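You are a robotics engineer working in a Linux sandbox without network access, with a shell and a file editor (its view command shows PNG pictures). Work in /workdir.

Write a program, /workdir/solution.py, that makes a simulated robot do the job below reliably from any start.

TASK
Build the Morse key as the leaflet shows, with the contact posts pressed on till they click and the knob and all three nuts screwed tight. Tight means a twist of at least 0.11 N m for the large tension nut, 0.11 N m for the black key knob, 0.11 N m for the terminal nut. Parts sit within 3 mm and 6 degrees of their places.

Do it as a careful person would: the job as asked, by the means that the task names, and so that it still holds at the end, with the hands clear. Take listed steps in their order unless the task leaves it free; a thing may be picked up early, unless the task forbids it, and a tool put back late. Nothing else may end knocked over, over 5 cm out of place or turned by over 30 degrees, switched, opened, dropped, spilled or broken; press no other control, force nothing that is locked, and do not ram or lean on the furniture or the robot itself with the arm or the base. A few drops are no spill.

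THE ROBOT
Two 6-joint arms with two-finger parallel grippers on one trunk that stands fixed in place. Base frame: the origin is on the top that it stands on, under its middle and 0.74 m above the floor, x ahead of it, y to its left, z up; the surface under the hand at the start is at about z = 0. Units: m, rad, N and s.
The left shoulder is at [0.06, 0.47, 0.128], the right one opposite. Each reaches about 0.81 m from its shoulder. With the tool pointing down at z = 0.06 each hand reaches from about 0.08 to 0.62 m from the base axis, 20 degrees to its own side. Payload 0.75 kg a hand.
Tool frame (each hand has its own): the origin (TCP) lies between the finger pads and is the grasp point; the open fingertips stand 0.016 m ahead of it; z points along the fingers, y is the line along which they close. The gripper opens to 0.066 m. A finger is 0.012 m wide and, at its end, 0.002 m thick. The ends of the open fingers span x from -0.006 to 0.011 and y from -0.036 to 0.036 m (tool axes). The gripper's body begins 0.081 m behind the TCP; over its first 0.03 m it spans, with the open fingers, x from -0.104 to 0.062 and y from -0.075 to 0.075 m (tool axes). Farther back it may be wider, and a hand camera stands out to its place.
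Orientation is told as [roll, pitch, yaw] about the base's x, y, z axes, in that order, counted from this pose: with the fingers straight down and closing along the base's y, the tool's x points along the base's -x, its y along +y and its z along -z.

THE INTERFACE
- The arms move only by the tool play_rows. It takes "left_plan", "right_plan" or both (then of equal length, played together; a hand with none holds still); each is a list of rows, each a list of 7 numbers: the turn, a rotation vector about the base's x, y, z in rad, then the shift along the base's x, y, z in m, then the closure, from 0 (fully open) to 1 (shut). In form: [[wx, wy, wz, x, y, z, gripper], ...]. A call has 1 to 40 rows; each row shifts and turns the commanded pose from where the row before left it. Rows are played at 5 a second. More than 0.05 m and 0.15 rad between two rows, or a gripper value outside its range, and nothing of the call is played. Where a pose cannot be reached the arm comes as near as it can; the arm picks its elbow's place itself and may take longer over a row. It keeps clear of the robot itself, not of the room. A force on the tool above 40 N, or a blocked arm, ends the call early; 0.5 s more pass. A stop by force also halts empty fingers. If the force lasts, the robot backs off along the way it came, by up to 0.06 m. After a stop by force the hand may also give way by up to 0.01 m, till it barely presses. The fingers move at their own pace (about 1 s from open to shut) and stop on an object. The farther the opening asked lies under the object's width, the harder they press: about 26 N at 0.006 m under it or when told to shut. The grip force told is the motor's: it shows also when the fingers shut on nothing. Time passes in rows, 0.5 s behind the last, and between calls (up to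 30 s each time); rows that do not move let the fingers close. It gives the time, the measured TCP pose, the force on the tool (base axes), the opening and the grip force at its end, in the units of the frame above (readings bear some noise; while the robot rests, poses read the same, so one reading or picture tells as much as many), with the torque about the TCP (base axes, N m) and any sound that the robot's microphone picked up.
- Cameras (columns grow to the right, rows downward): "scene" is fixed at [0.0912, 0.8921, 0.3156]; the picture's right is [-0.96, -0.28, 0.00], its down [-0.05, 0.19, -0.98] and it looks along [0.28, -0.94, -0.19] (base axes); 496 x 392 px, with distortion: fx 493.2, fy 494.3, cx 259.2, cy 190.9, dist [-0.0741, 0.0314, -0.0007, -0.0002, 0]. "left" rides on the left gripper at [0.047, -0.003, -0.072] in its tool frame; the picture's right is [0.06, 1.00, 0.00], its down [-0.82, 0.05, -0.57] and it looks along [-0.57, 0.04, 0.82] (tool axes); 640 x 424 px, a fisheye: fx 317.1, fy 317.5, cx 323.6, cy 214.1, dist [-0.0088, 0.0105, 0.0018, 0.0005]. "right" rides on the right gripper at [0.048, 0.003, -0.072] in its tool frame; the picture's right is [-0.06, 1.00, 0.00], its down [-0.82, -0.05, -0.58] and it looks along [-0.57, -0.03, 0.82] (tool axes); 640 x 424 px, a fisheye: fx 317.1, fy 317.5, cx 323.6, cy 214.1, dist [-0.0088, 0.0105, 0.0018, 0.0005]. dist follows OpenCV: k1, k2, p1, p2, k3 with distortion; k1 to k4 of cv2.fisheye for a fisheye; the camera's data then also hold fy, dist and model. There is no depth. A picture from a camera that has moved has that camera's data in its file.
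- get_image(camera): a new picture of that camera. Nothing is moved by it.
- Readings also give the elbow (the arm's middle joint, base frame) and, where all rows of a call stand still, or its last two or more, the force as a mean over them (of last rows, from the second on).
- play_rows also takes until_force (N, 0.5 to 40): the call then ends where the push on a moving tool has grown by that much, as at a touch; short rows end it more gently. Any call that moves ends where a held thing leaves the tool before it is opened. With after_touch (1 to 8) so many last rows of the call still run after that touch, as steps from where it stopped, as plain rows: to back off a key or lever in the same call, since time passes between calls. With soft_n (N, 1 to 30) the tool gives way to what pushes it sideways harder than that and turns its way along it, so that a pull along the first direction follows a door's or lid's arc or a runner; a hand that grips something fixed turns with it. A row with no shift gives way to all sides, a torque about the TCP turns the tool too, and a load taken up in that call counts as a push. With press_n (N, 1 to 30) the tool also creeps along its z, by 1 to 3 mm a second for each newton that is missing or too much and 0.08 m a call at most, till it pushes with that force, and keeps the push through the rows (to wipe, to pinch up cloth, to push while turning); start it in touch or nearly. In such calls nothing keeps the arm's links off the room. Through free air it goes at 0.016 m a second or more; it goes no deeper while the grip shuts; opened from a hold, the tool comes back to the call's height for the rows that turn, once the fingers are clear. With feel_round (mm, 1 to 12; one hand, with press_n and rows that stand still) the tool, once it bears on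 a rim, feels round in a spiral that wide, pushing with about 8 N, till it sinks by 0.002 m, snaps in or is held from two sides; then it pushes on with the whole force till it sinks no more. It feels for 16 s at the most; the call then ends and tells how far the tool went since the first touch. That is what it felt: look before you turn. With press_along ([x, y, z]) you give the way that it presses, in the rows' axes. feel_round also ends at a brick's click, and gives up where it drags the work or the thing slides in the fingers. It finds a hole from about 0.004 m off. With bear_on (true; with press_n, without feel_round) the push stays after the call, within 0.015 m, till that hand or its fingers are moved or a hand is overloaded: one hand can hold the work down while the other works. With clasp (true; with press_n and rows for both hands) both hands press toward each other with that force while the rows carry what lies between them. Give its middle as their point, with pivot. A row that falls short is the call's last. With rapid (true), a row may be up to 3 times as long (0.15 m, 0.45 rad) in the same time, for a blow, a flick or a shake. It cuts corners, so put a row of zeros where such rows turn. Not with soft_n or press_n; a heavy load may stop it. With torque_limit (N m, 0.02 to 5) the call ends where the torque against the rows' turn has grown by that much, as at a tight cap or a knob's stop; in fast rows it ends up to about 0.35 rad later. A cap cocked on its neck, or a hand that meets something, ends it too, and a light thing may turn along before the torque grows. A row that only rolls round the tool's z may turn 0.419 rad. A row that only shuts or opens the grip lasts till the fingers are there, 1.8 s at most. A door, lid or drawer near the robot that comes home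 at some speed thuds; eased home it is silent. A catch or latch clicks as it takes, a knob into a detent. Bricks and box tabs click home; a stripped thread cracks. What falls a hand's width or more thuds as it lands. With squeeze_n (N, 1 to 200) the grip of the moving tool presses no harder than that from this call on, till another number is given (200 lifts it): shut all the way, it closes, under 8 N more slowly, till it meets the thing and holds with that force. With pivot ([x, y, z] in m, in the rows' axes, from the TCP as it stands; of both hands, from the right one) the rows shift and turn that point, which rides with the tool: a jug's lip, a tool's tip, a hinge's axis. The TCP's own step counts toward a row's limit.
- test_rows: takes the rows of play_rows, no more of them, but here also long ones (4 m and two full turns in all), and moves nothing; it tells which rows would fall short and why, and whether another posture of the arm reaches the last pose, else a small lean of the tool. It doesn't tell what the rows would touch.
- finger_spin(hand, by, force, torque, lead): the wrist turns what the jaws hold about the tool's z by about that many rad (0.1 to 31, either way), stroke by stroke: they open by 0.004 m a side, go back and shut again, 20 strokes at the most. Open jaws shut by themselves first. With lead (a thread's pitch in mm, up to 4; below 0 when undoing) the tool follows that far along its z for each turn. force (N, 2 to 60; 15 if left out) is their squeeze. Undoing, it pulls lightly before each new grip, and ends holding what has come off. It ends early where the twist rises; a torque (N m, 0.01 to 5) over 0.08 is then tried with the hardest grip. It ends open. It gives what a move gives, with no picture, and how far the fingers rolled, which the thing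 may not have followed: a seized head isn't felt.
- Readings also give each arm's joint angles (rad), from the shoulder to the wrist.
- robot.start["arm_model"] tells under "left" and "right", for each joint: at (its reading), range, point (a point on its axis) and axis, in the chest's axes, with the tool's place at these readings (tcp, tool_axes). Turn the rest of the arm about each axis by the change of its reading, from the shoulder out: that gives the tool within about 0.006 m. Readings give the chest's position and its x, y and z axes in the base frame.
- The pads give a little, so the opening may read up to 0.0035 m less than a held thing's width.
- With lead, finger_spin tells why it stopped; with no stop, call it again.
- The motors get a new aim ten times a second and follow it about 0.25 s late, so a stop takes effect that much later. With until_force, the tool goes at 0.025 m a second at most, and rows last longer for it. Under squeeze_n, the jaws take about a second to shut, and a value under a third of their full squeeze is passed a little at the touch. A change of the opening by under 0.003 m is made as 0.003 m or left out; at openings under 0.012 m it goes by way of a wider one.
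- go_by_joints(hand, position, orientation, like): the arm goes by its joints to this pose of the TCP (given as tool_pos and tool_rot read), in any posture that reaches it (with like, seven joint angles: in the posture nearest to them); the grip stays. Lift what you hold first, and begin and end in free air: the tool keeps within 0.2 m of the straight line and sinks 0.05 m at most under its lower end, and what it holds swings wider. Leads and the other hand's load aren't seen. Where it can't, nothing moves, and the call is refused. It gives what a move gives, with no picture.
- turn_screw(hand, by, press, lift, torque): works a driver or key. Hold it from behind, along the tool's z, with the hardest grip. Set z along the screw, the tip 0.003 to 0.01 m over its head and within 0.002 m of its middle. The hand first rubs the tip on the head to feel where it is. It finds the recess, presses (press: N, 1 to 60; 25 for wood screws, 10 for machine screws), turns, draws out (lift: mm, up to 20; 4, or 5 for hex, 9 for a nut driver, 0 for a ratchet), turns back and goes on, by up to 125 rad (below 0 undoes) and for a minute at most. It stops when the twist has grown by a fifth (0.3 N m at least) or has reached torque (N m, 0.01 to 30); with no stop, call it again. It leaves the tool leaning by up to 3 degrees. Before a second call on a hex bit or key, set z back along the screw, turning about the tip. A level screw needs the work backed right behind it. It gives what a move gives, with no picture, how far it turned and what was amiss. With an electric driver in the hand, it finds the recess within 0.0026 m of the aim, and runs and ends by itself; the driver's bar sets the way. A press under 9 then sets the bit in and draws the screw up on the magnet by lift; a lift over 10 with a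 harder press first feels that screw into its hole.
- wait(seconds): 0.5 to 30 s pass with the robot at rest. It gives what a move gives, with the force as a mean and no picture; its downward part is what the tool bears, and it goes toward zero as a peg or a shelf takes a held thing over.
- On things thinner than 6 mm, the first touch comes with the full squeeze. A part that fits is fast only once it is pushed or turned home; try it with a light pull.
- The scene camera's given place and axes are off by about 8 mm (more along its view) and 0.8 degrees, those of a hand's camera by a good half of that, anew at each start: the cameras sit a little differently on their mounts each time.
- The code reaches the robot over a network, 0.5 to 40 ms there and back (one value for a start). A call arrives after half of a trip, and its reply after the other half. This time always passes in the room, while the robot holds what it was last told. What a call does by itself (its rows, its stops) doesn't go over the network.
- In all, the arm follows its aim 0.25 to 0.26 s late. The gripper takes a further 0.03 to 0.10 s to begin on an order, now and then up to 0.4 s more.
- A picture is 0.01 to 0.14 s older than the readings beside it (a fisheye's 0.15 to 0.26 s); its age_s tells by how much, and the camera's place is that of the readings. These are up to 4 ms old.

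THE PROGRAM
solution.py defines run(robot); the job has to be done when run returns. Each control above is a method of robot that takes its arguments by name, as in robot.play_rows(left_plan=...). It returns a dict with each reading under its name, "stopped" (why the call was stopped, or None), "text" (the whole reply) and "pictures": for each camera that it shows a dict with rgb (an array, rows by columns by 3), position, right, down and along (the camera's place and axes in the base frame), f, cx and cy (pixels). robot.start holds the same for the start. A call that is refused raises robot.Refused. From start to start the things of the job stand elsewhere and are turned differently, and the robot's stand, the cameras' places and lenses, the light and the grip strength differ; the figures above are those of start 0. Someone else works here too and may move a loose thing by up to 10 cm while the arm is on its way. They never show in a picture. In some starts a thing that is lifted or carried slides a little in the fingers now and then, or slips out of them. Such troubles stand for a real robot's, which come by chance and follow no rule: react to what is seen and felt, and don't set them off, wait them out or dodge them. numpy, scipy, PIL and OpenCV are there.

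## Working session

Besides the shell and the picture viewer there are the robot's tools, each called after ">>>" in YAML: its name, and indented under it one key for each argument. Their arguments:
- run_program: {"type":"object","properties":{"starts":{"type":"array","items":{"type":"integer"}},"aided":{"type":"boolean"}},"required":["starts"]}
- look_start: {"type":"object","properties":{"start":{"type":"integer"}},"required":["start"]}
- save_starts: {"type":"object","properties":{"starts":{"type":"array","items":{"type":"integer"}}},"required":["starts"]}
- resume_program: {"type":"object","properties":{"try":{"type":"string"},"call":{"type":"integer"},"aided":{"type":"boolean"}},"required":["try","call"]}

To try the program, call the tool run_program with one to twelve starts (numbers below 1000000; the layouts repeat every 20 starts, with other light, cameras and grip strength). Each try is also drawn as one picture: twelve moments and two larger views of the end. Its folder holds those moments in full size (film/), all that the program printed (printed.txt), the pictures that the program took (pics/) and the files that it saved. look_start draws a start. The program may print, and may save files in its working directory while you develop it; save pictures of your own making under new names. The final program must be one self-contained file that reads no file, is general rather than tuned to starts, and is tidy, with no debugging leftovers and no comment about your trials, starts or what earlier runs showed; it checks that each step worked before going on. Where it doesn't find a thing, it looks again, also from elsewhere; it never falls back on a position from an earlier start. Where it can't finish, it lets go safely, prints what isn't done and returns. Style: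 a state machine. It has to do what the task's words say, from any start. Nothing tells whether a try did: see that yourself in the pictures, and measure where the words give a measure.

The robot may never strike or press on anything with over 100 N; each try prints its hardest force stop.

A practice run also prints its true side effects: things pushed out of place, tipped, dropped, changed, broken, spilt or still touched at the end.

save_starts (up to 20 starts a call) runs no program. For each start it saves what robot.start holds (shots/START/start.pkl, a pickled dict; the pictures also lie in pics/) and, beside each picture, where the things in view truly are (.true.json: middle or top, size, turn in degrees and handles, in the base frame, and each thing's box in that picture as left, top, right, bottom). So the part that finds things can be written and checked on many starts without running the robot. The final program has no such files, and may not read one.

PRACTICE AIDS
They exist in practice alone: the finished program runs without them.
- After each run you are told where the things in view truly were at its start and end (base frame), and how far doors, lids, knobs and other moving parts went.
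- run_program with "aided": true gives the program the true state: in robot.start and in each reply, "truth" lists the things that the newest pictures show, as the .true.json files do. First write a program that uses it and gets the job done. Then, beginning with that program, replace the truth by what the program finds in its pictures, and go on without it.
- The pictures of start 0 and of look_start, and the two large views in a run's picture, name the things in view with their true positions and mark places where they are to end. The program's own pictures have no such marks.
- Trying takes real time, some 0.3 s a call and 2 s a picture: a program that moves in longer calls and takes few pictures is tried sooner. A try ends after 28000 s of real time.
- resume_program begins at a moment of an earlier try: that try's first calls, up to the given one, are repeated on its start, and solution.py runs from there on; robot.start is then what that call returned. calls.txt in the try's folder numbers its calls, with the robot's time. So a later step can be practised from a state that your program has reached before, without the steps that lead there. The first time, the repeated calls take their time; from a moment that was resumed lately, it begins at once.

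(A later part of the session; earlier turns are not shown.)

```bash
cd /workdir; cat src/a_basics.py src/b_shapes.py src/c_vision.py
```

```text
import math

import cv2
import numpy as np
from scipy import ndimage
from scipy.optimize import linear_sum_assignment
from scipy.spatial.transform import Rotation

# --------------------------------------------------------------------------
# Poses (4 x 4 matrices, metres and radians)
# --------------------------------------------------------------------------

MM = 0.001
DEG = math.pi / 180
X, Y, Z = np.eye(3)
TOOL_DOWN = np.diag([-1.0, 1.0, -1.0])


def norm(v):
    return float(np.linalg.norm(v))


def unit(v):
    v = np.asarray(v, float)
    return v / (np.linalg.norm(v, axis=-1, keepdims=True) + 1e-12)


def skew(v):
    return np.array([[0, -v[2], v[1]], [v[2], 0, -v[0]], [-v[1], v[0], 0]])


def turn(w):
    """Rotation matrix of a rotation vector."""
    return cv2.Rodrigues(np.asarray(w, float))[0]


def about(axis, angle):
    """The rotation about a coordinate axis, for one angle or many."""
    i, j = (axis + 1) % 3, (axis + 2) % 3
    R = np.zeros(np.shape(angle) + (3, 3))
    R[..., axis, axis] = 1
    R[..., i, i] = R[..., j, j] = np.cos(angle)
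    R[..., j, i] = np.sin(angle)
    R[..., i, j] = -R[..., j, i]
    return R


def turn_vector(R):
    return Rotation.from_matrix(R).as_rotvec()


def angle_between(a, b):
    return math.acos(max(-1.0, min(1.0, float(unit(a) @ unit(b)))))


def turn_onto(a, b):
    """The least rotation that takes direction a onto direction b."""
    axis = np.cross(a, b)
    if norm(axis) < 1e-9:
        axis = np.cross(a, X if abs(a[0]) < 0.9 else Y)
    return turn(unit(axis) * angle_between(a, b))


def pose(p=(0, 0, 0), R=np.eye(3)):
    """One pose or many."""
    T = np.zeros(np.broadcast_shapes(np.shape(p)[:-1], R.shape[:-2]) + (4, 4))
    T[..., :3, :3], T[..., :3, 3], T[..., 3, 3] = R, p, 1
    return T


def flat_pose(place):
    """The pose for x, y and a turn about z."""
    return pose((place[0], place[1], 0), about(2, place[2]))


def inverse(T):
    back = np.swapaxes(T[..., :3, :3], -1, -2)
    return pose(-(back @ T[..., :3, 3:])[..., 0], back)


def apply(T, points):
    return np.asarray(points, float) @ T[:3, :3].T + T[:3, 3]


def moved(T, step):
    """T turned about its own origin by step[:3] and shifted by step[3:]."""
    return pose(T[..., :3, 3] + step[3:], turn(step[:3]) @ T[..., :3, :3])


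def shifted(T, shift):
    return pose(T[..., :3, 3] + shift, T[..., :3, :3])


def step_between(A, B):
    """The step for which moved(A, step) is B."""
    return np.r_[turn_vector(B[:3, :3] @ A[:3, :3].T), B[:3, 3] - A[:3, 3]]


def heading(angle):
    return np.array([math.cos(angle), math.sin(angle), 0.0])


def tool_axes(yaw=0.0, lean=0.0):
    """Fingers down, closing line level; a lean above 0 lowers the camera's side."""
    return about(2, yaw) @ about(1, -lean) @ TOOL_DOWN


# --------------------------------------------------------------------------
# Shapes: unions of convex solids, with points along their edges
# --------------------------------------------------------------------------

HULL_PLANES = 14


class Solid:
    """The convex body between two polygons (given in mm) with equally many corners."""

    def __init__(self, low, high, spacing=2.5):
        low, high = np.array(low, float) * MM, np.array(high, float) * MM
        self.corners = np.vstack([low, high])
        middle = self.corners.mean(0)
        low_next, high_next = np.roll(low, -1, 0), np.roll(high, -1, 0)
        spots = np.vstack([(low + high + low_next + high_next) / 4, low.mean(0), high.mean(0)])
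        normals = unit(np.vstack([np.cross(high_next - low, high - low_next),
                                  np.cross(low - spots[-2], low_next - spots[-2]).sum(0),
                                  np.cross(high - spots[-1], high_next - spots[-1]).sum(0)]))
        normals *= np.sign(((spots - middle) * normals).sum(1))[:, None]
        n = len(low)
        sides = np.arange(n)
        start, end = np.vstack([low, high, low]), np.vstack([low_next, high_next, high])
        counts = np.maximum(1, np.round(np.linalg.norm(end - start, axis=1) / MM / spacing + 0.013)).astype(int)
        edge = np.repeat(np.arange(3 * n), counts)
        share = np.concatenate([(np.arange(c) + 0.5) / c for c in counts])
        first = np.r_[sides, sides, sides]
        second = np.r_[np.full(n, n), np.full(n, n + 1), np.roll(sides, 1)]
        self.edges = np.stack([start[edge] + share[:, None] * (end - start)[edge], unit(end - start)[edge],
                               normals[first[edge]], normals[second[edge]]], 1)
        self.crease = (self.edges[:, 2] * self.edges[:, 3]).sum(1) < 0.9
        faces = np.r_[np.linspace(0, n, HULL_PLANES - 2, endpoint=False).astype(int), n, n + 1]
        inset = (0.35 * MM + 0.036 * norm(low[0] - spots[-2]) * (faces < n) * (n > 12))
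        self.planes = np.c_[normals[faces], (normals * spots).sum(1)[faces] - inset]


def circle(radius, centre, axis=Z, count=36):
    across = turn_onto(Z, axis)
    angles = np.arange(count) * 2 * math.pi / count
    return centre + 1.002 * radius * (np.outer(np.cos(angles), across[:, 0]) + np.outer(np.sin(angles), across[:, 1]))


def lathe(profile, at=(0, 0, 0), axis=Z, count=36):
    """Solids of revolution from (radius, height) points in mm."""
    at = np.array(at, float)
    return [Solid(circle(r0, at + axis * z0, axis, count), circle(r1, at + axis * z1, axis, count), 1.5)
            for (r0, z0), (r1, z1) in zip(profile, profile[1:]) if z1 > z0]


def block(x0, x1, y0, y1, z0, z1, spacing=2.5):
    outline = [(x0, y0), (x1, y0), (x1, y1), (x0, y1)]
    return [Solid([c + (z0,) for c in outline], [c + (z1,) for c in outline], spacing)]


def rim(radius, at, normal=Z):
    """The edge points of a hole's mouth in a face."""
    points = circle(radius, np.array(at, float), normal, 14) * MM
    along = unit(np.roll(points, -1, 0) - np.roll(points, 1, 0))
    normals = np.tile(normal, (len(points), 1))
    return np.stack([points, along, normals, normals], 1)


class Shape:
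    def __init__(self, solids, rims=()):
        self.solids = solids
        self.edges = np.concatenate([s.edges for s in solids] + list(rims))
        self.crease = np.concatenate([s.crease for s in solids] + [np.ones(len(r), bool) for r in rims])
        self.hole = np.arange(len(self.edges)) >= sum(len(s.edges) for s in solids)
        self.planes = np.array([s.planes for s in solids])
        self.corners = np.vstack([s.corners for s in solids])

    def hides(self, points, eye):
        """Which points the shape hides from the eye (all in the shape's own frame)."""
        normals = self.planes[..., :3]
        room = self.planes[..., 3:] - normals @ points.T
        rate = normals @ (eye - points).T
        reach = room / np.where(np.abs(rate) < 1e-12, 1e-12, rate)
        enters = np.where(rate < 0, reach, 0.0).max(1).clip(0)
        leaves = np.where(rate >= 0, reach, 1.0).min(1).clip(None, 1)
        return (leaves > enters).any(0)

    def seen_from(self, eye, outline_only=False):
        """Indices of the edge points that show."""
        sight = eye - self.edges[:, 0]
        first = (sight * self.edges[:, 2]).sum(1) > 0
        second = (sight * self.edges[:, 3]).sum(1) > 0
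        shown = first != second
        if not outline_only:
            shown |= first & second & self.crease
        index = np.flatnonzero(shown)
        return index[~self.hides(self.edges[index, 0], eye)]


def finger(side):
    """A finger in the tool's frame, with its gripping edge at y = 0."""
    def level(near, far, inner, outer, z):
        return [(near, side * inner, z), (far, side * inner, z), (far, side * outer, z), (near, side * outer, z)]
    blade = Solid(level(8.32, -1.81, 0, 1.15, 16), level(23.35, -27.31, 6.97, 30.63, -56), 1.5)
    root = Solid(level(17, -27, 7, 32, -54), level(26, -27, 7, 36, -76))
    return Shape([blade, root] + lathe([(11.5, 6), (11.5, 28)], (16.5, 0, -49), Y * side, 24))


FINGERS = {side: finger(side) for side in (-1, 1)}
# --------------------------------------------------------------------------
# Pictures, and fitting shapes to the edges in them
# --------------------------------------------------------------------------

OPPONENT = np.array([[0.3, 0.5, 0.2], [0.9, -0.9, 0.0], [0.3, 0.3, -0.6]], np.float32)
PEAKS = 4


class View:
    """A fisheye picture with the pose of its camera."""

    def __init__(self, picture):
        self.rgb = picture["rgb"]
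        self.image = self.rgb.astype(np.float32)
        self.focal = np.array([picture["f"], picture.get("fy", picture["f"])])
        self.centre = np.array([picture["cx"], picture["cy"]])
        self.lens = np.array(picture["dist"][:4])
        axes = np.array([picture["right"], picture["down"], picture["along"]]).T
        self.told = pose(picture["position"], Rotation.from_matrix(axes).as_matrix())
        self.camera = self.told
        rows, columns = np.indices(self.rgb.shape[:2])
        self.free = (np.hypot(columns - self.centre[0], rows - self.centre[1]) < 1.05 * self.focal[0]).astype(np.uint8)

    def pixels(self, local):
        """Where points given in the camera's frame show."""
        off = np.hypot(local[..., 0], local[..., 1]) + 1e-12
        angle = np.arctan2(off, local[..., 2])
        square, k = np.minimum(angle * angle, 1.7), self.lens
        scale = angle * (1 + square * (k[0] + square * (k[1] + square * (k[2] + square * k[3])))) / off
        return local[..., :2] * scale[..., None] * self.focal + self.centre

    def project(self, points):
        return self.pixels((np.asarray(points, float) - self.camera[:3, 3]) @ self.camera[:3, :3])

    def rays(self, pixels):
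        flat = (np.asarray(pixels, float) - self.centre) / self.focal
        radius = np.linalg.norm(flat, axis=-1, keepdims=True) + 1e-12
        angle, k = radius, self.lens
        for _ in range(5):
            square = angle * angle
            angle = radius / (1 + square * (k[0] + square * (k[1] + square * (k[2] + square * k[3]))))
        return np.concatenate([flat / radius * np.sin(angle), np.cos(angle)], -1) @ self.camera[:3, :3].T

    def on_level(self, pixels, height):
        rays = self.rays(pixels)
        return self.camera[:3, 3] + rays * ((height - self.camera[2, 3]) / np.minimum(rays[..., 2:], -1e-3))

    def sample(self, image, pixels):
        grid = np.clip(np.atleast_2d(pixels), -9, 9999).astype(np.float32)
        found = cv2.remap(image, grid.reshape(len(grid), -1, 2), None, cv2.INTER_LINEAR)
        return found.reshape(np.shape(pixels)[:-1] + image.shape[2:])

    def shows(self, pixels):
        return self.sample(self.free, pixels) > 0 if len(pixels) else np.zeros(0, bool)


def any_contrast(slope, level):
    return np.linalg.norm(slope @ OPPONENT.T, axis=-1) / (1.0 + 0.02 * level.mean(-1))


def darker_inside(slope, level):
    return slope.mean(-1) / (2.0 + 0.06 * level.mean(-1))


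def brighter_inside(slope, level):
    return -darker_inside(slope, level)


def greener_outside(slope, level):
    red, green = level[..., 0] + 4, level[..., 1] + 4
    return (slope[..., 1] / green - slope[..., 0] / red) / 0.02


class Probes:
    """Edge points of a shape in one picture, each with the picture's edges found across it."""

    def __init__(self, view, shape, local, span, contrast=any_contrast, screens=(), chosen=None):
        self.view = view
        eye = inverse(local)[:3, 3]
        index = shape.seen_from(eye, contrast is not any_contrast)
        if chosen is not None:
            index = index[chosen[index]]
        index = index[view.shows(view.pixels(apply(local, shape.edges[index, 0])))]
        for screen, screen_local in screens:
            back = inverse(screen_local)
            index = index[~screen.hides(apply(back @ local, shape.edges[index, 0]), back[:3, 3])]
        edges = shape.edges[index]
        self.index, self.points = index, edges[:, 0]
        self.pixels = view.pixels(apply(local, self.points))
        along = unit(view.pixels(apply(local, self.points + 1e-4 * edges[:, 1])) - self.pixels)
        outward = view.pixels(apply(local, self.points + 1e-4 * (edges[:, 2] + edges[:, 3]))) - self.pixels
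        self.across = along[:, ::-1] * (1, -1)
        self.across *= np.where((self.across * outward).sum(1) < 0, -1, 1)[:, None]
        self.offsets = np.zeros((len(index), PEAKS))
        self.strengths = np.zeros((len(index), PEAKS))
        if len(index):
            self._search(along, span, contrast)

    def _search(self, along, span, contrast):
        stride = max(1.0, span / 14)
        steps = np.arange(-math.ceil(span / stride) - 2, math.ceil(span / stride) + 3) * stride
        line = self.pixels[:, None] + steps[None, :, None] * self.across[:, None]
        values = sum(self.view.sample(self.view.image, line + side * along[:, None]) for side in (-1.2, 0, 1.2)) / 3
        slope = (values[:, 2:] - values[:, :-2]) / 2
        level = (values[:, 2:] + values[:, 1:-1] + values[:, :-2]) / 3
        free = self.view.shows(line)
        strength = contrast(slope, level)
        before, here, after = strength[:, :-2], strength[:, 1:-1], strength[:, 2:]
        peak = (here > before) & (here >= after) & (here > 0) & free[:, :-4] & free[:, 4:]
        size = np.linalg.norm(slope @ OPPONENT.T, axis=-1) if contrast is not greener_outside else strength
        bend = np.minimum(size[:, :-2] - 2 * size[:, 1:-1] + size[:, 2:], -1e-6)
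        places = steps[2:-2] + stride * np.clip((size[:, :-2] - size[:, 2:]) / (2 * bend), -0.9, 0.9)
        here = np.where(peak, here, 0.0)
        best = np.argsort(-here, axis=1)[:, :PEAKS]
        self.offsets = np.take_along_axis(places, best, 1)
        strongest = np.take_along_axis(here, best, 1)
        self.strengths = strongest ** 2 / (strongest ** 2 + 1.0 + (0.25 * strongest[:, :1]) ** 2)

    def shift(self, local):
        """How far across its edge each point lies from where it was probed."""
        return ((self.view.pixels(apply(local, self.points)) - self.pixels) * self.across).sum(1)

    def match(self, shift, blur):
        """Each point's distance to the picture's edge, and how much it counts."""
        misses = self.offsets - shift[:, None]
        votes = self.strengths * np.exp(-0.5 * (misses / blur) ** 2)
        total = votes.sum(1)
        return (votes * misses).sum(1) / (total + 1e-9), total / (total + 0.15)

    def support(self, shift, blur=0.9):
        return (self.strengths * np.exp(-0.5 * ((self.offsets - shift[:, None]) / blur) ** 2)).max(1)


def adjust(probe, place, start, spread, spans=(10, 4), centre=None):
    """Fit numbers to edges.

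    place(numbers) gives shapes' poses in their cameras' frames, probe(poses, span) their Probes;
    spread tells how far each number is expected to lie from centre.
    Returns the numbers, their covariance and the support of each edge point.
    """
    numbers = np.array(start, float)
    centre = numbers.copy() if centre is None else centre
    prior = np.diag(1 / np.square(spread)) if np.ndim(spread) == 1 else np.linalg.inv(spread)
    for span in spans:
        poses = place(numbers)
        probes = probe(poses, span)
        nudged = [place(numbers + 1e-5 * e) for e in np.eye(len(numbers))]
        slopes = np.vstack([np.stack([p.shift(n[i]) for n in nudged], 1) for i, p in enumerate(probes)]) / 1e-5
        cuts = np.cumsum([len(p.points) for p in probes])[:-1]
        step = np.zeros(len(numbers))
        for blur in np.repeat(np.geomspace(0.45 * span, max(0.7, 0.12 * span), 4), 2):
            found = [p.match(s, blur) for p, s in zip(probes, np.split(slopes @ step, cuts))]
            misses, weights = (np.concatenate(x) for x in zip(*found))
            weighted = slopes.T * (weights / (1.0 + blur * blur))
            information = weighted @ slopes + prior
            step += np.linalg.solve(information, weighted @ misses + prior @ (centre - numbers - step))
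        support = [p.support(s) for p, s in zip(probes, np.split(slopes @ step, cuts))]
        numbers = numbers + step
    return numbers, np.linalg.inv(information), support
```

```bash
cd /workdir; cat src/d_arm.py src/e_kit.py
```

```text
# --------------------------------------------------------------------------
# An arm's kinematics
# --------------------------------------------------------------------------

MOVING_JOINTS = [0, 1, 3, 4, 5, 6]
TOOL_IN_WRIST = np.array([[0, 0, 1.0], [0, 1, 0], [-1, 0, 0]])
ELBOW_OFFSET = math.atan2(0.05955, 0.3)


class Arm:
    """Waist, shoulder, elbow and a spherical wrist; the left arm's angles are mirrored onto the right's."""

    def __init__(self, start, side):
        model = start["arm_model"][side]
        points = np.array(model["point"])
        mirror = math.copysign(1, model["axis"][0][2])
        self.signs = np.array([mirror, 1, 1, mirror, 1, mirror])
        self.shoulder = points[1] + start["chest position"]
        self.upper = norm(points[3] - points[1])
        self.fore = norm(points[5] - points[3])
        self.hand = norm(model["tcp"] - points[5])

    def angles(self, reading):
        return np.array(reading)[MOVING_JOINTS] * self.signs

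    def forward(self, q):
        """The tool's pose, and its turn and shift per radian of each joint."""
        waist = about(2, q[0])
        elbow = self.shoulder + self.upper * (waist @ about(1, q[1] + ELBOW_OFFSET))[:, 2]
        forearm = waist @ about(1, q[1] + q[2] - math.pi / 2)
        wrist = elbow + self.fore * forearm[:, 0]
        rolled = forearm @ about(0, q[3])
        hand = rolled @ about(1, q[4]) @ about(0, q[5])
        tcp = wrist + self.hand * hand[:, 0]
        axes = np.array([Z, waist[:, 1], waist[:, 1], forearm[:, 0], rolled[:, 1], hand[:, 0]])
        places = np.array([self.shoulder, self.shoulder, elbow, wrist, wrist, wrist])
        return pose(tcp, hand @ TOOL_IN_WRIST), np.vstack([axes.T, np.cross(axes, tcp - places).T])

    def backward(self, T):
        """The joint angles, elbow up, for one tool pose or many; out of reach the elbow is straight."""
        way = T[..., :3, 3] - self.hand * T[..., :3, 2] - self.shoulder
        level = np.hypot(way[..., 0], way[..., 1])
        span = np.clip(np.hypot(level, way[..., 2]), 0.05, self.upper + self.fore - 1e-9)
        waist, rise = np.arctan2(way[..., 1], way[..., 0]), np.arctan2(way[..., 2], level)
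        upper = rise + np.arccos((self.upper ** 2 + span ** 2 - self.fore ** 2) / (2 * self.upper * span))
        fore = rise - np.arccos((self.fore ** 2 + span ** 2 - self.upper ** 2) / (2 * self.fore * span))
        W = np.swapaxes(about(2, waist) @ about(1, -fore), -1, -2) @ T[..., :3, :3] @ TOOL_IN_WRIST.T
        return np.stack([waist, math.pi / 2 - upper - ELBOW_OFFSET, upper - fore + ELBOW_OFFSET,
                         np.arctan2(W[..., 1, 0], -W[..., 2, 0]), np.arccos(np.clip(W[..., 0, 0], -1, 1)),
                         np.arctan2(W[..., 0, 1], W[..., 0, 2])], -1)

    def loads(self, q):
        """The weight's torque on shoulder and elbow."""
        elbow = 3.65 * np.sin(q[..., 1] + q[..., 2])
        return np.stack([elbow + 6.5 * np.sin(q[..., 1] + ELBOW_OFFSET), elbow], -1)

    def sag(self, q):
        """How far each joint's aim has to lie from where the joint is to rest."""
        return -np.array([0, 3.3e-3 * self.loads(q)[0], 5e-3, 0, 1.5e-3, 0])

    def play(self, q):
        """How far each joint's aim runs ahead before friction lets the joint follow."""
        return np.array([3.5, 10 + 1.3 * self.loads(q)[0], 7.5, 3, 5.5, 3.5]) * 1e-3
# --------------------------------------------------------------------------
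# The kit. Its frame lies on the table under the base's middle, x toward the terminals.
# --------------------------------------------------------------------------

BOARD_HALF = np.array([0.140, 0.300])
BOARD_TOP = 0.010
BASE_HALF = np.array([0.078, 0.052])
BASE_TOP = 0.0284
FRONT_PIN, REAR_PIN, ROD = (-42.3, 0), (50.5, 0), (-14.1, 0)
CRADLE_PINS = (14.1, -23.2), (14.1, 23.2)
LINE, EARTH = (58.5, -38.2), (58.5, 38.2)
LEVER_STUD, LEVER_HOLE, LEVER_AXLE = -62.3, -6.6, 21.5


def pin(at, low, top):
    return lathe([(2.4, low), (2.4, top - 2), (1.1, top)], at + (0,), count=18)


def rectangle(x, y, z):
    return [(-x, -y, z), (x, -y, z), (x, y, z), (-x, y, z)]


def cradle_shape():
    solids = block(-10, 10, -30, 30, 0, 7)
    for y0, y1 in ((-15.1, -7.1), (7.1, 15.1)):
        solids += block(-10, 10, y0, y1, 7, 22.2)
        for (x0, x1), (a, b) in (((-10, -3.3), (-8.15, -5.5)), ((3.3, 10), (5.5, 8.15))):
            solids += block(x0, x1, y0, y1, 22.2, 30.75)
            solids.append(Solid([(x0, y0, 30.75), (x1, y0, 30.75), (x1, y1, 30.75), (x0, y1, 30.75)],
                                [(a, y0, 33), (b, y0, 33), (b, y1, 33), (a, y1, 33)]))
    return Shape(solids, [rim(2.9, (0, y, 7)) for y in (-23.25, 23.25)])


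def lever_shape():
    solids = block(-70, 70, -5.9, 5.9, 0, 9.8, 3) + pin((LEVER_STUD, 0), 9.8, 24)
    return Shape(solids + lathe([(2.4, -17), (2.4, 17)], (LEVER_AXLE, 0, 5), Y, 18), [rim(3.5, (LEVER_HOLE, 0, 9.8))])


def turned_shape(profile, lower_hole, upper_hole):
    holes = [rim(r, (0, 0, z), way) for r, z, way in ((lower_hole, 0, -Z), (upper_hole, profile[-1][1], Z)) if r]
    return Shape(lathe(profile), holes)


BOARD = Shape(block(-139.2, 139.2, -299.2, 299.2, 0, 10, 6))
BASE = Shape([Solid(rectangle(78, 52, 10), rectangle(78, 52, 25.85), 3),
              Solid(rectangle(78, 52, 25.85), rectangle(75.3, 49.3, 28.5), 3)])
FITTINGS = Shape(pin(FRONT_PIN, 33.9, 36) + pin(REAR_PIN, 33.9, 36) + pin(ROD, 61, 75.3)
                 + [s for at in CRADLE_PINS for s in pin(at, 36.9, 39)]
                 + [s for at in (LINE, EARTH)
                    for s in pin(at, 37.9, 50.8) + lathe([(7.95, 28.5), (7.95, 29.25)], at + (0,))])


class Kind:
    """A kind of part; its frame lies in its underside, z up as it is fitted."""

    def __init__(self, name, shape, grip_band, grip_width):
        self.name, self.shape = name, shape
        self.grip_band, self.grip_width = np.array(grip_band) * MM, grip_width * MM
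        self.height = shape.corners[:, 2].max()
        self.radius = np.hypot(*shape.corners[:, :2].T).max()


POST = Kind("contact post", turned_shape([(7, 0), (7, 17), (3, 20)], 3.2, 0), (0, 17), 14)
SPRING = Kind("coil spring", turned_shape([(5.9, 0), (5.9, 20)], 4.3, 4.3), (0, 20), 12)
CRADLE = Kind("brass bearing cradle", cradle_shape(), (7, 30), 30)
RED = Kind("red collar", turned_shape([(7.5, 0), (7.5, 9.8)], 2.9, 2.9), (0, 9.8), 15)
GREEN = Kind("green collar", RED.shape, (0, 9.8), 15)
NUT = Kind("terminal nut", turned_shape([(5.7, 0), (5.7, 4.1), (8.2, 4.1), (8.2, 13)], 3.2, 2.58), (4.1, 13), 16.4)
LEVER = Kind("brass key lever", lever_shape(), (0, 9.8), 12)
PLATE = Kind("brown finger plate", turned_shape([(20, 0), (20, 4.3)], 2.85, 2.85), (0, 4.3), 40)
BUSH = Kind("white bush", turned_shape([(8, 0), (8, 7.8)], 2.85, 2.85), (0, 7.8), 16)
KNOB = Kind("black key knob", turned_shape([(7.1, 0), (7.1, 11), (13.5, 13.8), (13.5, 22.5), (9.7, 26.3), (1, 28.3)], 3, 0),
            (13.8, 22.5), 27)
TENSION_NUT = Kind("large tension nut", turned_shape([(5.7, 0), (5.7, 4.1), (10.7, 4.1), (10.7, 13)], 3.2, 2.58),
                   (4.1, 13), 21.4)
```

```bash
cd /workdir; cat src/f_hand.py src/g_scene.py
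```

```text
# --------------------------------------------------------------------------
# Where the hands truly are: a filter over the arms' errors, fed by pictures of the kit
# --------------------------------------------------------------------------

ROBOT_PLACE, BASE_PLACE = slice(0, 3), slice(3, 6)
OFFSETS, SHIFT, BENDS, LOCAL = slice(0, 6), slice(6, 9), slice(9, 11), slice(11, 17)
LOCAL_SPREAD = np.r_[[0.3 * DEG] * 3, [1.0 * MM] * 3]
ARM_SPREAD = np.r_[np.array([1.0, 1.2, 1.5, 2.0, 2.5, 2.5]) * DEG, [1.5 * MM] * 3, [0.002, 0.004], LOCAL_SPREAD]
BASE_SPREAD = np.array([2.5 * MM, 2.5 * MM, 1.5 * DEG])
LOCAL_RANGE = 0.6


class Calibration:
    """The places of robot and base in the board's frame, and each arm's joint offsets, bending and local error."""

    def __init__(self):
        self.numbers = np.zeros(6 + 2 * len(ARM_SPREAD))
        self.cover = np.diag(np.square(np.r_[25 * MM, 25 * MM, 3 * DEG, BASE_SPREAD, ARM_SPREAD, ARM_SPREAD]))
        self.own = {"left": 6 + np.arange(17), "right": 23 + np.arange(17)}
        self.seen_at = {"left": np.zeros(6), "right": np.zeros(6)}

    def robot(self):
        return flat_pose(self.numbers[ROBOT_PLACE])

    def base(self):
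        return flat_pose(self.numbers[BASE_PLACE])

    def doubt_base(self):
        """The base stands loose on the board, so any touch may have shifted it."""
        self.cover[BASE_PLACE, BASE_PLACE] += np.diag(BASE_SPREAD ** 2)

    def nearness(self, hand, q):
        return math.exp(-norm(q - self.seen_at[hand.side]) / LOCAL_RANGE)

    def true_angles(self, hand, q):
        own = self.numbers[self.own[hand.side]]
        true = q + own[OFFSETS]
        true[..., 1:3] += own[BENDS] * hand.arm.loads(q)
        return true

    def tool(self, hand, q):
        own = self.numbers[self.own[hand.side]]
        T = self.robot() @ shifted(hand.arm.forward(self.true_angles(hand, q))[0], own[SHIFT])
        return moved(T, own[LOCAL] * self.nearness(hand, q))

    def rough_angles(self, hand, T):
        """The joint readings for one pose or many, leaving the local error aside."""
        true = hand.arm.backward(shifted(inverse(self.robot()) @ T, -self.numbers[self.own[hand.side]][SHIFT]))
        return 2 * true - self.true_angles(hand, true)

    def angles(self, hand, T):
        """The joint readings at which the tool truly has this pose."""
        local = self.numbers[self.own[hand.side]][LOCAL] * self.nearness(hand, self.rough_angles(hand, T))
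        return self.rough_angles(hand, moved(T, -local))

    def expect(self, hand):
        """Carry the local error over to the hand's posture; return how tool and base depend on all numbers."""
        own = self.own[hand.side]
        keep = np.ones(len(self.numbers))
        keep[own[LOCAL]] = share = self.nearness(hand, hand.q)
        self.numbers *= keep
        self.cover *= np.outer(keep, keep)
        self.cover[own[LOCAL], own[LOCAL]] += (1.02 - share ** 2) * LOCAL_SPREAD ** 2
        self.seen_at[hand.side] = hand.q
        R = self.robot()[:3, :3]
        T, J = hand.arm.forward(self.true_angles(hand, hand.q))
        J = np.vstack([R @ J[:3], R @ J[3:]])
        H = np.zeros((9, len(self.numbers)))
        H[3:5, :2], H[:6, 2], H[6:, BASE_PLACE] = np.eye(2), np.r_[Z, np.cross(Z, R @ T[:3, 3])], np.eye(3)
        H[:6, own] = np.c_[J, np.vstack([np.zeros((3, 3)), R]), J[:, 1:3] * hand.arm.loads(hand.q), np.eye(6)]
        return H

    def learn(self, H, step, cover):
        """Take in that tool and base lay by step from where they were expected, known to within cover."""
        expected = H @ self.cover @ H.T
        gain = self.cover @ H.T @ np.linalg.inv(expected)
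        self.numbers += gain @ step
        self.cover -= gain @ (expected - cover) @ gain.T
        self.cover = (self.cover + self.cover.T) / 2


# --------------------------------------------------------------------------
# A hand: moving it in spite of its joints' friction, and its camera
# --------------------------------------------------------------------------

OPEN = 0.066
ROW_TURN, ROW_ROLL, ROW_SHIFT, MOST_ROWS = 0.145, 0.41, 0.045, 40
JITTER = np.array([1, 2, 2, 1.8, 3, 3]) * 1e-3
JOINT_CHOICES = [np.flatnonzero([n >> j & 1 for j in range(6)]) for n in range(64)]


class Hand:
    def __init__(self, robot, side, calibration):
        self.robot, self.side, self.calibration = robot, side, calibration
        self.arm = Arm(robot.start, side)
        self.slack = np.zeros(6)
        self.closure = 0.0
        self.read(robot.start)
        self.mount = inverse(self.told) @ View(robot.start["pictures"][side]).told

    def read(self, reply):
        self.reply = reply
        get = lambda name: reply[f"{self.side}_{name}"]
        self.told = pose(get("tool_pos"), Rotation.from_euler("xyz", get("tool_rot")).as_matrix() @ TOOL_DOWN)
        self.gap, self.force = get("finger_gap"), np.array(get("ft_force"))
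        coarse = self.arm.angles(get("joint angles"))
        T, J = self.arm.forward(coarse)
        weighted = J.T * np.array([1, 1, 1, 60, 60, 60])
        self.q = coarse + np.linalg.solve(weighted @ J + 0.3 * np.eye(6), weighted @ step_between(T, self.told))

    @property
    def tool(self):
        return self.calibration.tool(self, self.q)

    def angles(self, T):
        return self.calibration.angles(self, T)

    def play(self, aims, closures=None, **options):
        """Play the rows between successive aims of the joints."""
        poses = [self.arm.forward(aim)[0] for aim in aims]
        closures = [self.closure] * len(aims) if closures is None else closures
        rows = []
        for a, b, closure in zip(poses, poses[1:], closures):
            step = step_between(a, b)
            rolling = norm(np.cross(step[:3], a[:3, 2])) < 1e-6 and norm(step[3:]) < 1e-6
            count = math.ceil(max(norm(step[:3]) / (ROW_ROLL if rolling else ROW_TURN), norm(step[3:]) / ROW_SHIFT, 1e-9))
            rows += [[float(x) for x in step / count] + [float(closure)]] * count
        for first in range(0, len(rows), MOST_ROWS):
            self.read(self.robot.play_rows(**{f"{self.side}_plan": rows[first:first + MOST_ROWS]}, **options))
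            if self.reply["stopped"]:
                break

    def drive(self, path, rest=1, take_up=1.0, **options):
        """Follow a path of joint readings; a moving joint's aim leads by its friction, an idle one's is centred."""
        began = last = self.q
        aims = [last + self.arm.sag(last) + self.slack]
        for q in path:
            slack = take_up * np.clip((q - last) / 3e-4, -1, 1) * self.arm.play(q)
            aims.append(q + self.arm.sag(q) + slack)
            last = q
        self.play(aims + [aims[-1]] * rest, **options)
        play = self.arm.play(self.q)
        slack = np.clip(slack + last - self.q, -play, play)
        way = np.sign(self.q - began)
        if len(path) > 1:
            way = np.where(way == np.sign(last - path[-2]), way, 0)
        trust = np.clip(np.abs(self.q - began) / JITTER / 4 - 0.2, 0, 0.8) * np.abs(way)
        self.slack = slack + trust * (way * play - slack)

    def correction(self, goal, point, tolerance):
        """The small joint step toward a pose that least suffers from friction, and the error it is to mend."""
        T = self.tool
        arm = T[:3, :3] @ point
        error = np.r_[step_between(T, goal)[:3], apply(goal, point) - apply(T, point)] / tolerance
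        R = self.calibration.robot()[:3, :3]
        J = self.arm.forward(self.calibration.true_angles(self, self.q))[1]
        J = np.vstack([R @ J[:3], R @ J[3:] - skew(arm) @ R @ J[:3]]) / tolerance[:, None]
        play, best = self.arm.play(self.q), (np.inf, None)
        for joints in JOINT_CHOICES:
            step = np.zeros(6)
            step[joints] = np.linalg.solve(J[:, joints].T @ J[:, joints] + 50 * np.eye(len(joints)), J[:, joints].T @ error)
            doubt = (0.8 * JITTER + 0.08 * np.abs(np.sign(step) * play - self.slack)) * (step != 0)
            cost = np.square(J @ step - error).sum() + np.square(J * doubt).sum()
            if cost < best[0] and (len(joints) or np.abs(error).max() < 1):
                best = (cost, step)
        return best[1], error

    def settle(self, goal, point=(0, 0, 0.012), across=0.5 * MM, height=1.0 * MM, tilt=0.8 * DEG, tries=7):
        """Bring a point that rides with the tool onto its place in the goal pose."""
        tolerance = np.array([tilt, tilt, tilt, across, across, height])
        for _ in range(tries):
            step, error = self.correction(goal, np.array(point), tolerance)
            if np.abs(error).max() < 1:
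                return True
            self.drive([self.q + (0.7 if np.abs(error).max() < 3 else 1) * step], take_up=0.9)
        return False

    def line(self, goal, pace=0.02):
        """Joint readings along the straight way to a pose."""
        start = self.tool
        step = step_between(start, goal)
        count = math.ceil(max(norm(step[3:]) / pace, norm(step[:3]) / (3 * pace), 1e-9))
        return [self.angles(moved(start, step * (k + 1) / count)) for k in range(count)]

    def grip(self, gap, **options):
        self.closure = float(np.clip(1 - gap / OPEN, 0, 1))
        self.play([self.q, self.q], **options)

    def finger_poses(self):
        """The fingers' shapes with their poses in the camera's frame."""
        return [(FINGERS[side], inverse(self.mount) @ pose(Y * side * self.gap / 2)) for side in (-1, 1)]

    def picture(self):
        view = View(self.robot.get_image(camera=self.side)["pictures"][self.side])
        view.camera = self.tool @ self.mount
        view.gap = self.gap
        return view

    def mask_fingers(self, view):
        for shape, local in self.finger_poses():
            for solid in shape.solids:
                outline = cv2.convexHull(np.round(view.pixels(apply(local, solid.edges[:, 0]))).astype(np.int32))
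                cv2.fillConvexPoly(view.free, outline, 0)
        view.free = cv2.erode(view.free, np.ones((5, 5), np.uint8))

    def fit_mount(self, views, spans=(45, 20, 8, 3)):
        """Find the camera's true place on the hand from the fingers' outlines."""
        cases = [(view, FINGERS[side], pose(Y * side * view.gap / 2)) for view in views for side in (-1, 1)]
        points = FINGERS[1].edges[:, 0]
        blade = (np.arange(len(points)) < len(FINGERS[1].solids[0].edges)) & (points[:, 2] > -0.045)
        chosen = blade & ((points[:, 0] < 0) | (points[:, 2] > -0.026))
        place = lambda x: [inverse(moved(self.mount, x)) @ finger for _, _, finger in cases]
        probe = lambda poses, span: [Probes(view, shape, local, span, darker_inside, chosen=chosen)
                                     for (view, shape, _), local in zip(cases, poses)]
        step, _, support = adjust(probe, place, np.zeros(6), np.r_[[0.5 * DEG] * 3, [5 * MM] * 3], spans)
        self.mount = moved(self.mount, step)
        return np.concatenate(support).mean()
# --------------------------------------------------------------------------
# Finding the kit, and the camera's pose from it
# --------------------------------------------------------------------------


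def locate_board(views):
    """The board's x, y and turn in the frame of the cameras' poses, and how well the pictures agree with it."""
    cell, half = 0.005, 130
    axis = (np.arange(2 * half + 1) - half) * cell
    x, y = np.meshgrid(axis, axis, indexing="ij")
    green, dark = np.zeros(x.shape, np.float32), np.zeros(x.shape, np.float32)
    for view in views:
        pixels = view.project(np.stack([x + 0.35, y, np.full(x.shape, 0.015)], -1))
        shown = view.shows(pixels) & (np.abs(x) < 0.25)
        colour = view.sample(view.image, pixels) + 4
        hue, light = np.log(colour[..., 1] / colour[..., 0]), np.log(colour.mean(-1))
        if shown.sum() > 200:
            green += shown * np.clip((hue - np.mean(np.percentile(hue[shown], (20, 90)))) / 0.08, -1, 1)
            dark += shown * np.clip((np.median(light[shown]) - light) / 0.4, 0, 1)
    best = (-np.inf, None)
    x, y = x[50:-50, 50:-50], y[50:-50, 50:-50]
    for angle in np.arange(-20, 21, 4) * DEG:
        along, across = np.abs(x * math.cos(angle) + y * math.sin(angle)), np.abs(y * math.cos(angle) - x * math.sin(angle))
        on_board = np.maximum(along - BOARD_HALF[0], across - BOARD_HALF[1])
        on_base = np.maximum(along - BASE_HALF[0], across - BASE_HALF[1])
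        edge = np.sign(on_board) * (np.abs(on_board) < 0.04)
        spot = 3.0 * (on_base < 0) - 1.5 * ((on_base > 0) & (on_base < 0.04))
        score = sum(cv2.matchTemplate(image, pattern.astype(np.float32), cv2.TM_CCORR)
                    for image, pattern in ((green, edge), (dark, spot)))
        i, j = np.unravel_index(score.argmax(), score.shape)
        best = max(best, (score[i, j], (0.35 + (i - 50) * cell, (j - 50) * cell, angle)))
    return best[1], best[0] / len(views)


def register(hand, view, screens=()):
    """Measure the poses of hand and base from a picture; screens are shapes that may hide the edges."""
    calibration = hand.calibration
    H = calibration.expect(hand)
    expected, tool, base = H @ calibration.cover @ H.T, hand.tool, calibration.numbers[BASE_PLACE].copy()
    variance = np.diag(expected)
    doubt = math.sqrt(variance[3:8].sum()) / max(0.08, view.camera[2, 3]) + math.sqrt(variance[:3].sum())
    spans = [span for span in (70, 30, 12) if span < 5 * doubt * view.focal[0]] + [6, 3]

    def place(x):
        local = inverse(moved(tool, x[:6]) @ hand.mount)
        return [local] + [local @ flat_pose(base + x[6:])] * 2

    def probe(poses, span):
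        hiding = [(shape, poses[0] @ T) for shape, T in screens]
        return [Probes(view, BOARD, poses[0], span, greener_outside, hiding + [(BASE, poses[1])]),
                Probes(view, BASE, poses[1], span, darker_inside, hiding + [(FITTINGS, poses[1])]),
                Probes(view, FITTINGS, poses[1], span, brighter_inside, hiding, np.full(len(FITTINGS.edges), span < 15))]

    step, cover, support = adjust(probe, place, np.zeros(9), expected, spans)
    support = np.concatenate(support)
    sound = len(support) > 20 and support.mean() > 0.4
    if sound:
        calibration.learn(H, step, cover)
    view.camera = hand.tool @ hand.mount
    view.step, view.support, view.cover = step, support, cover
    return sound
```

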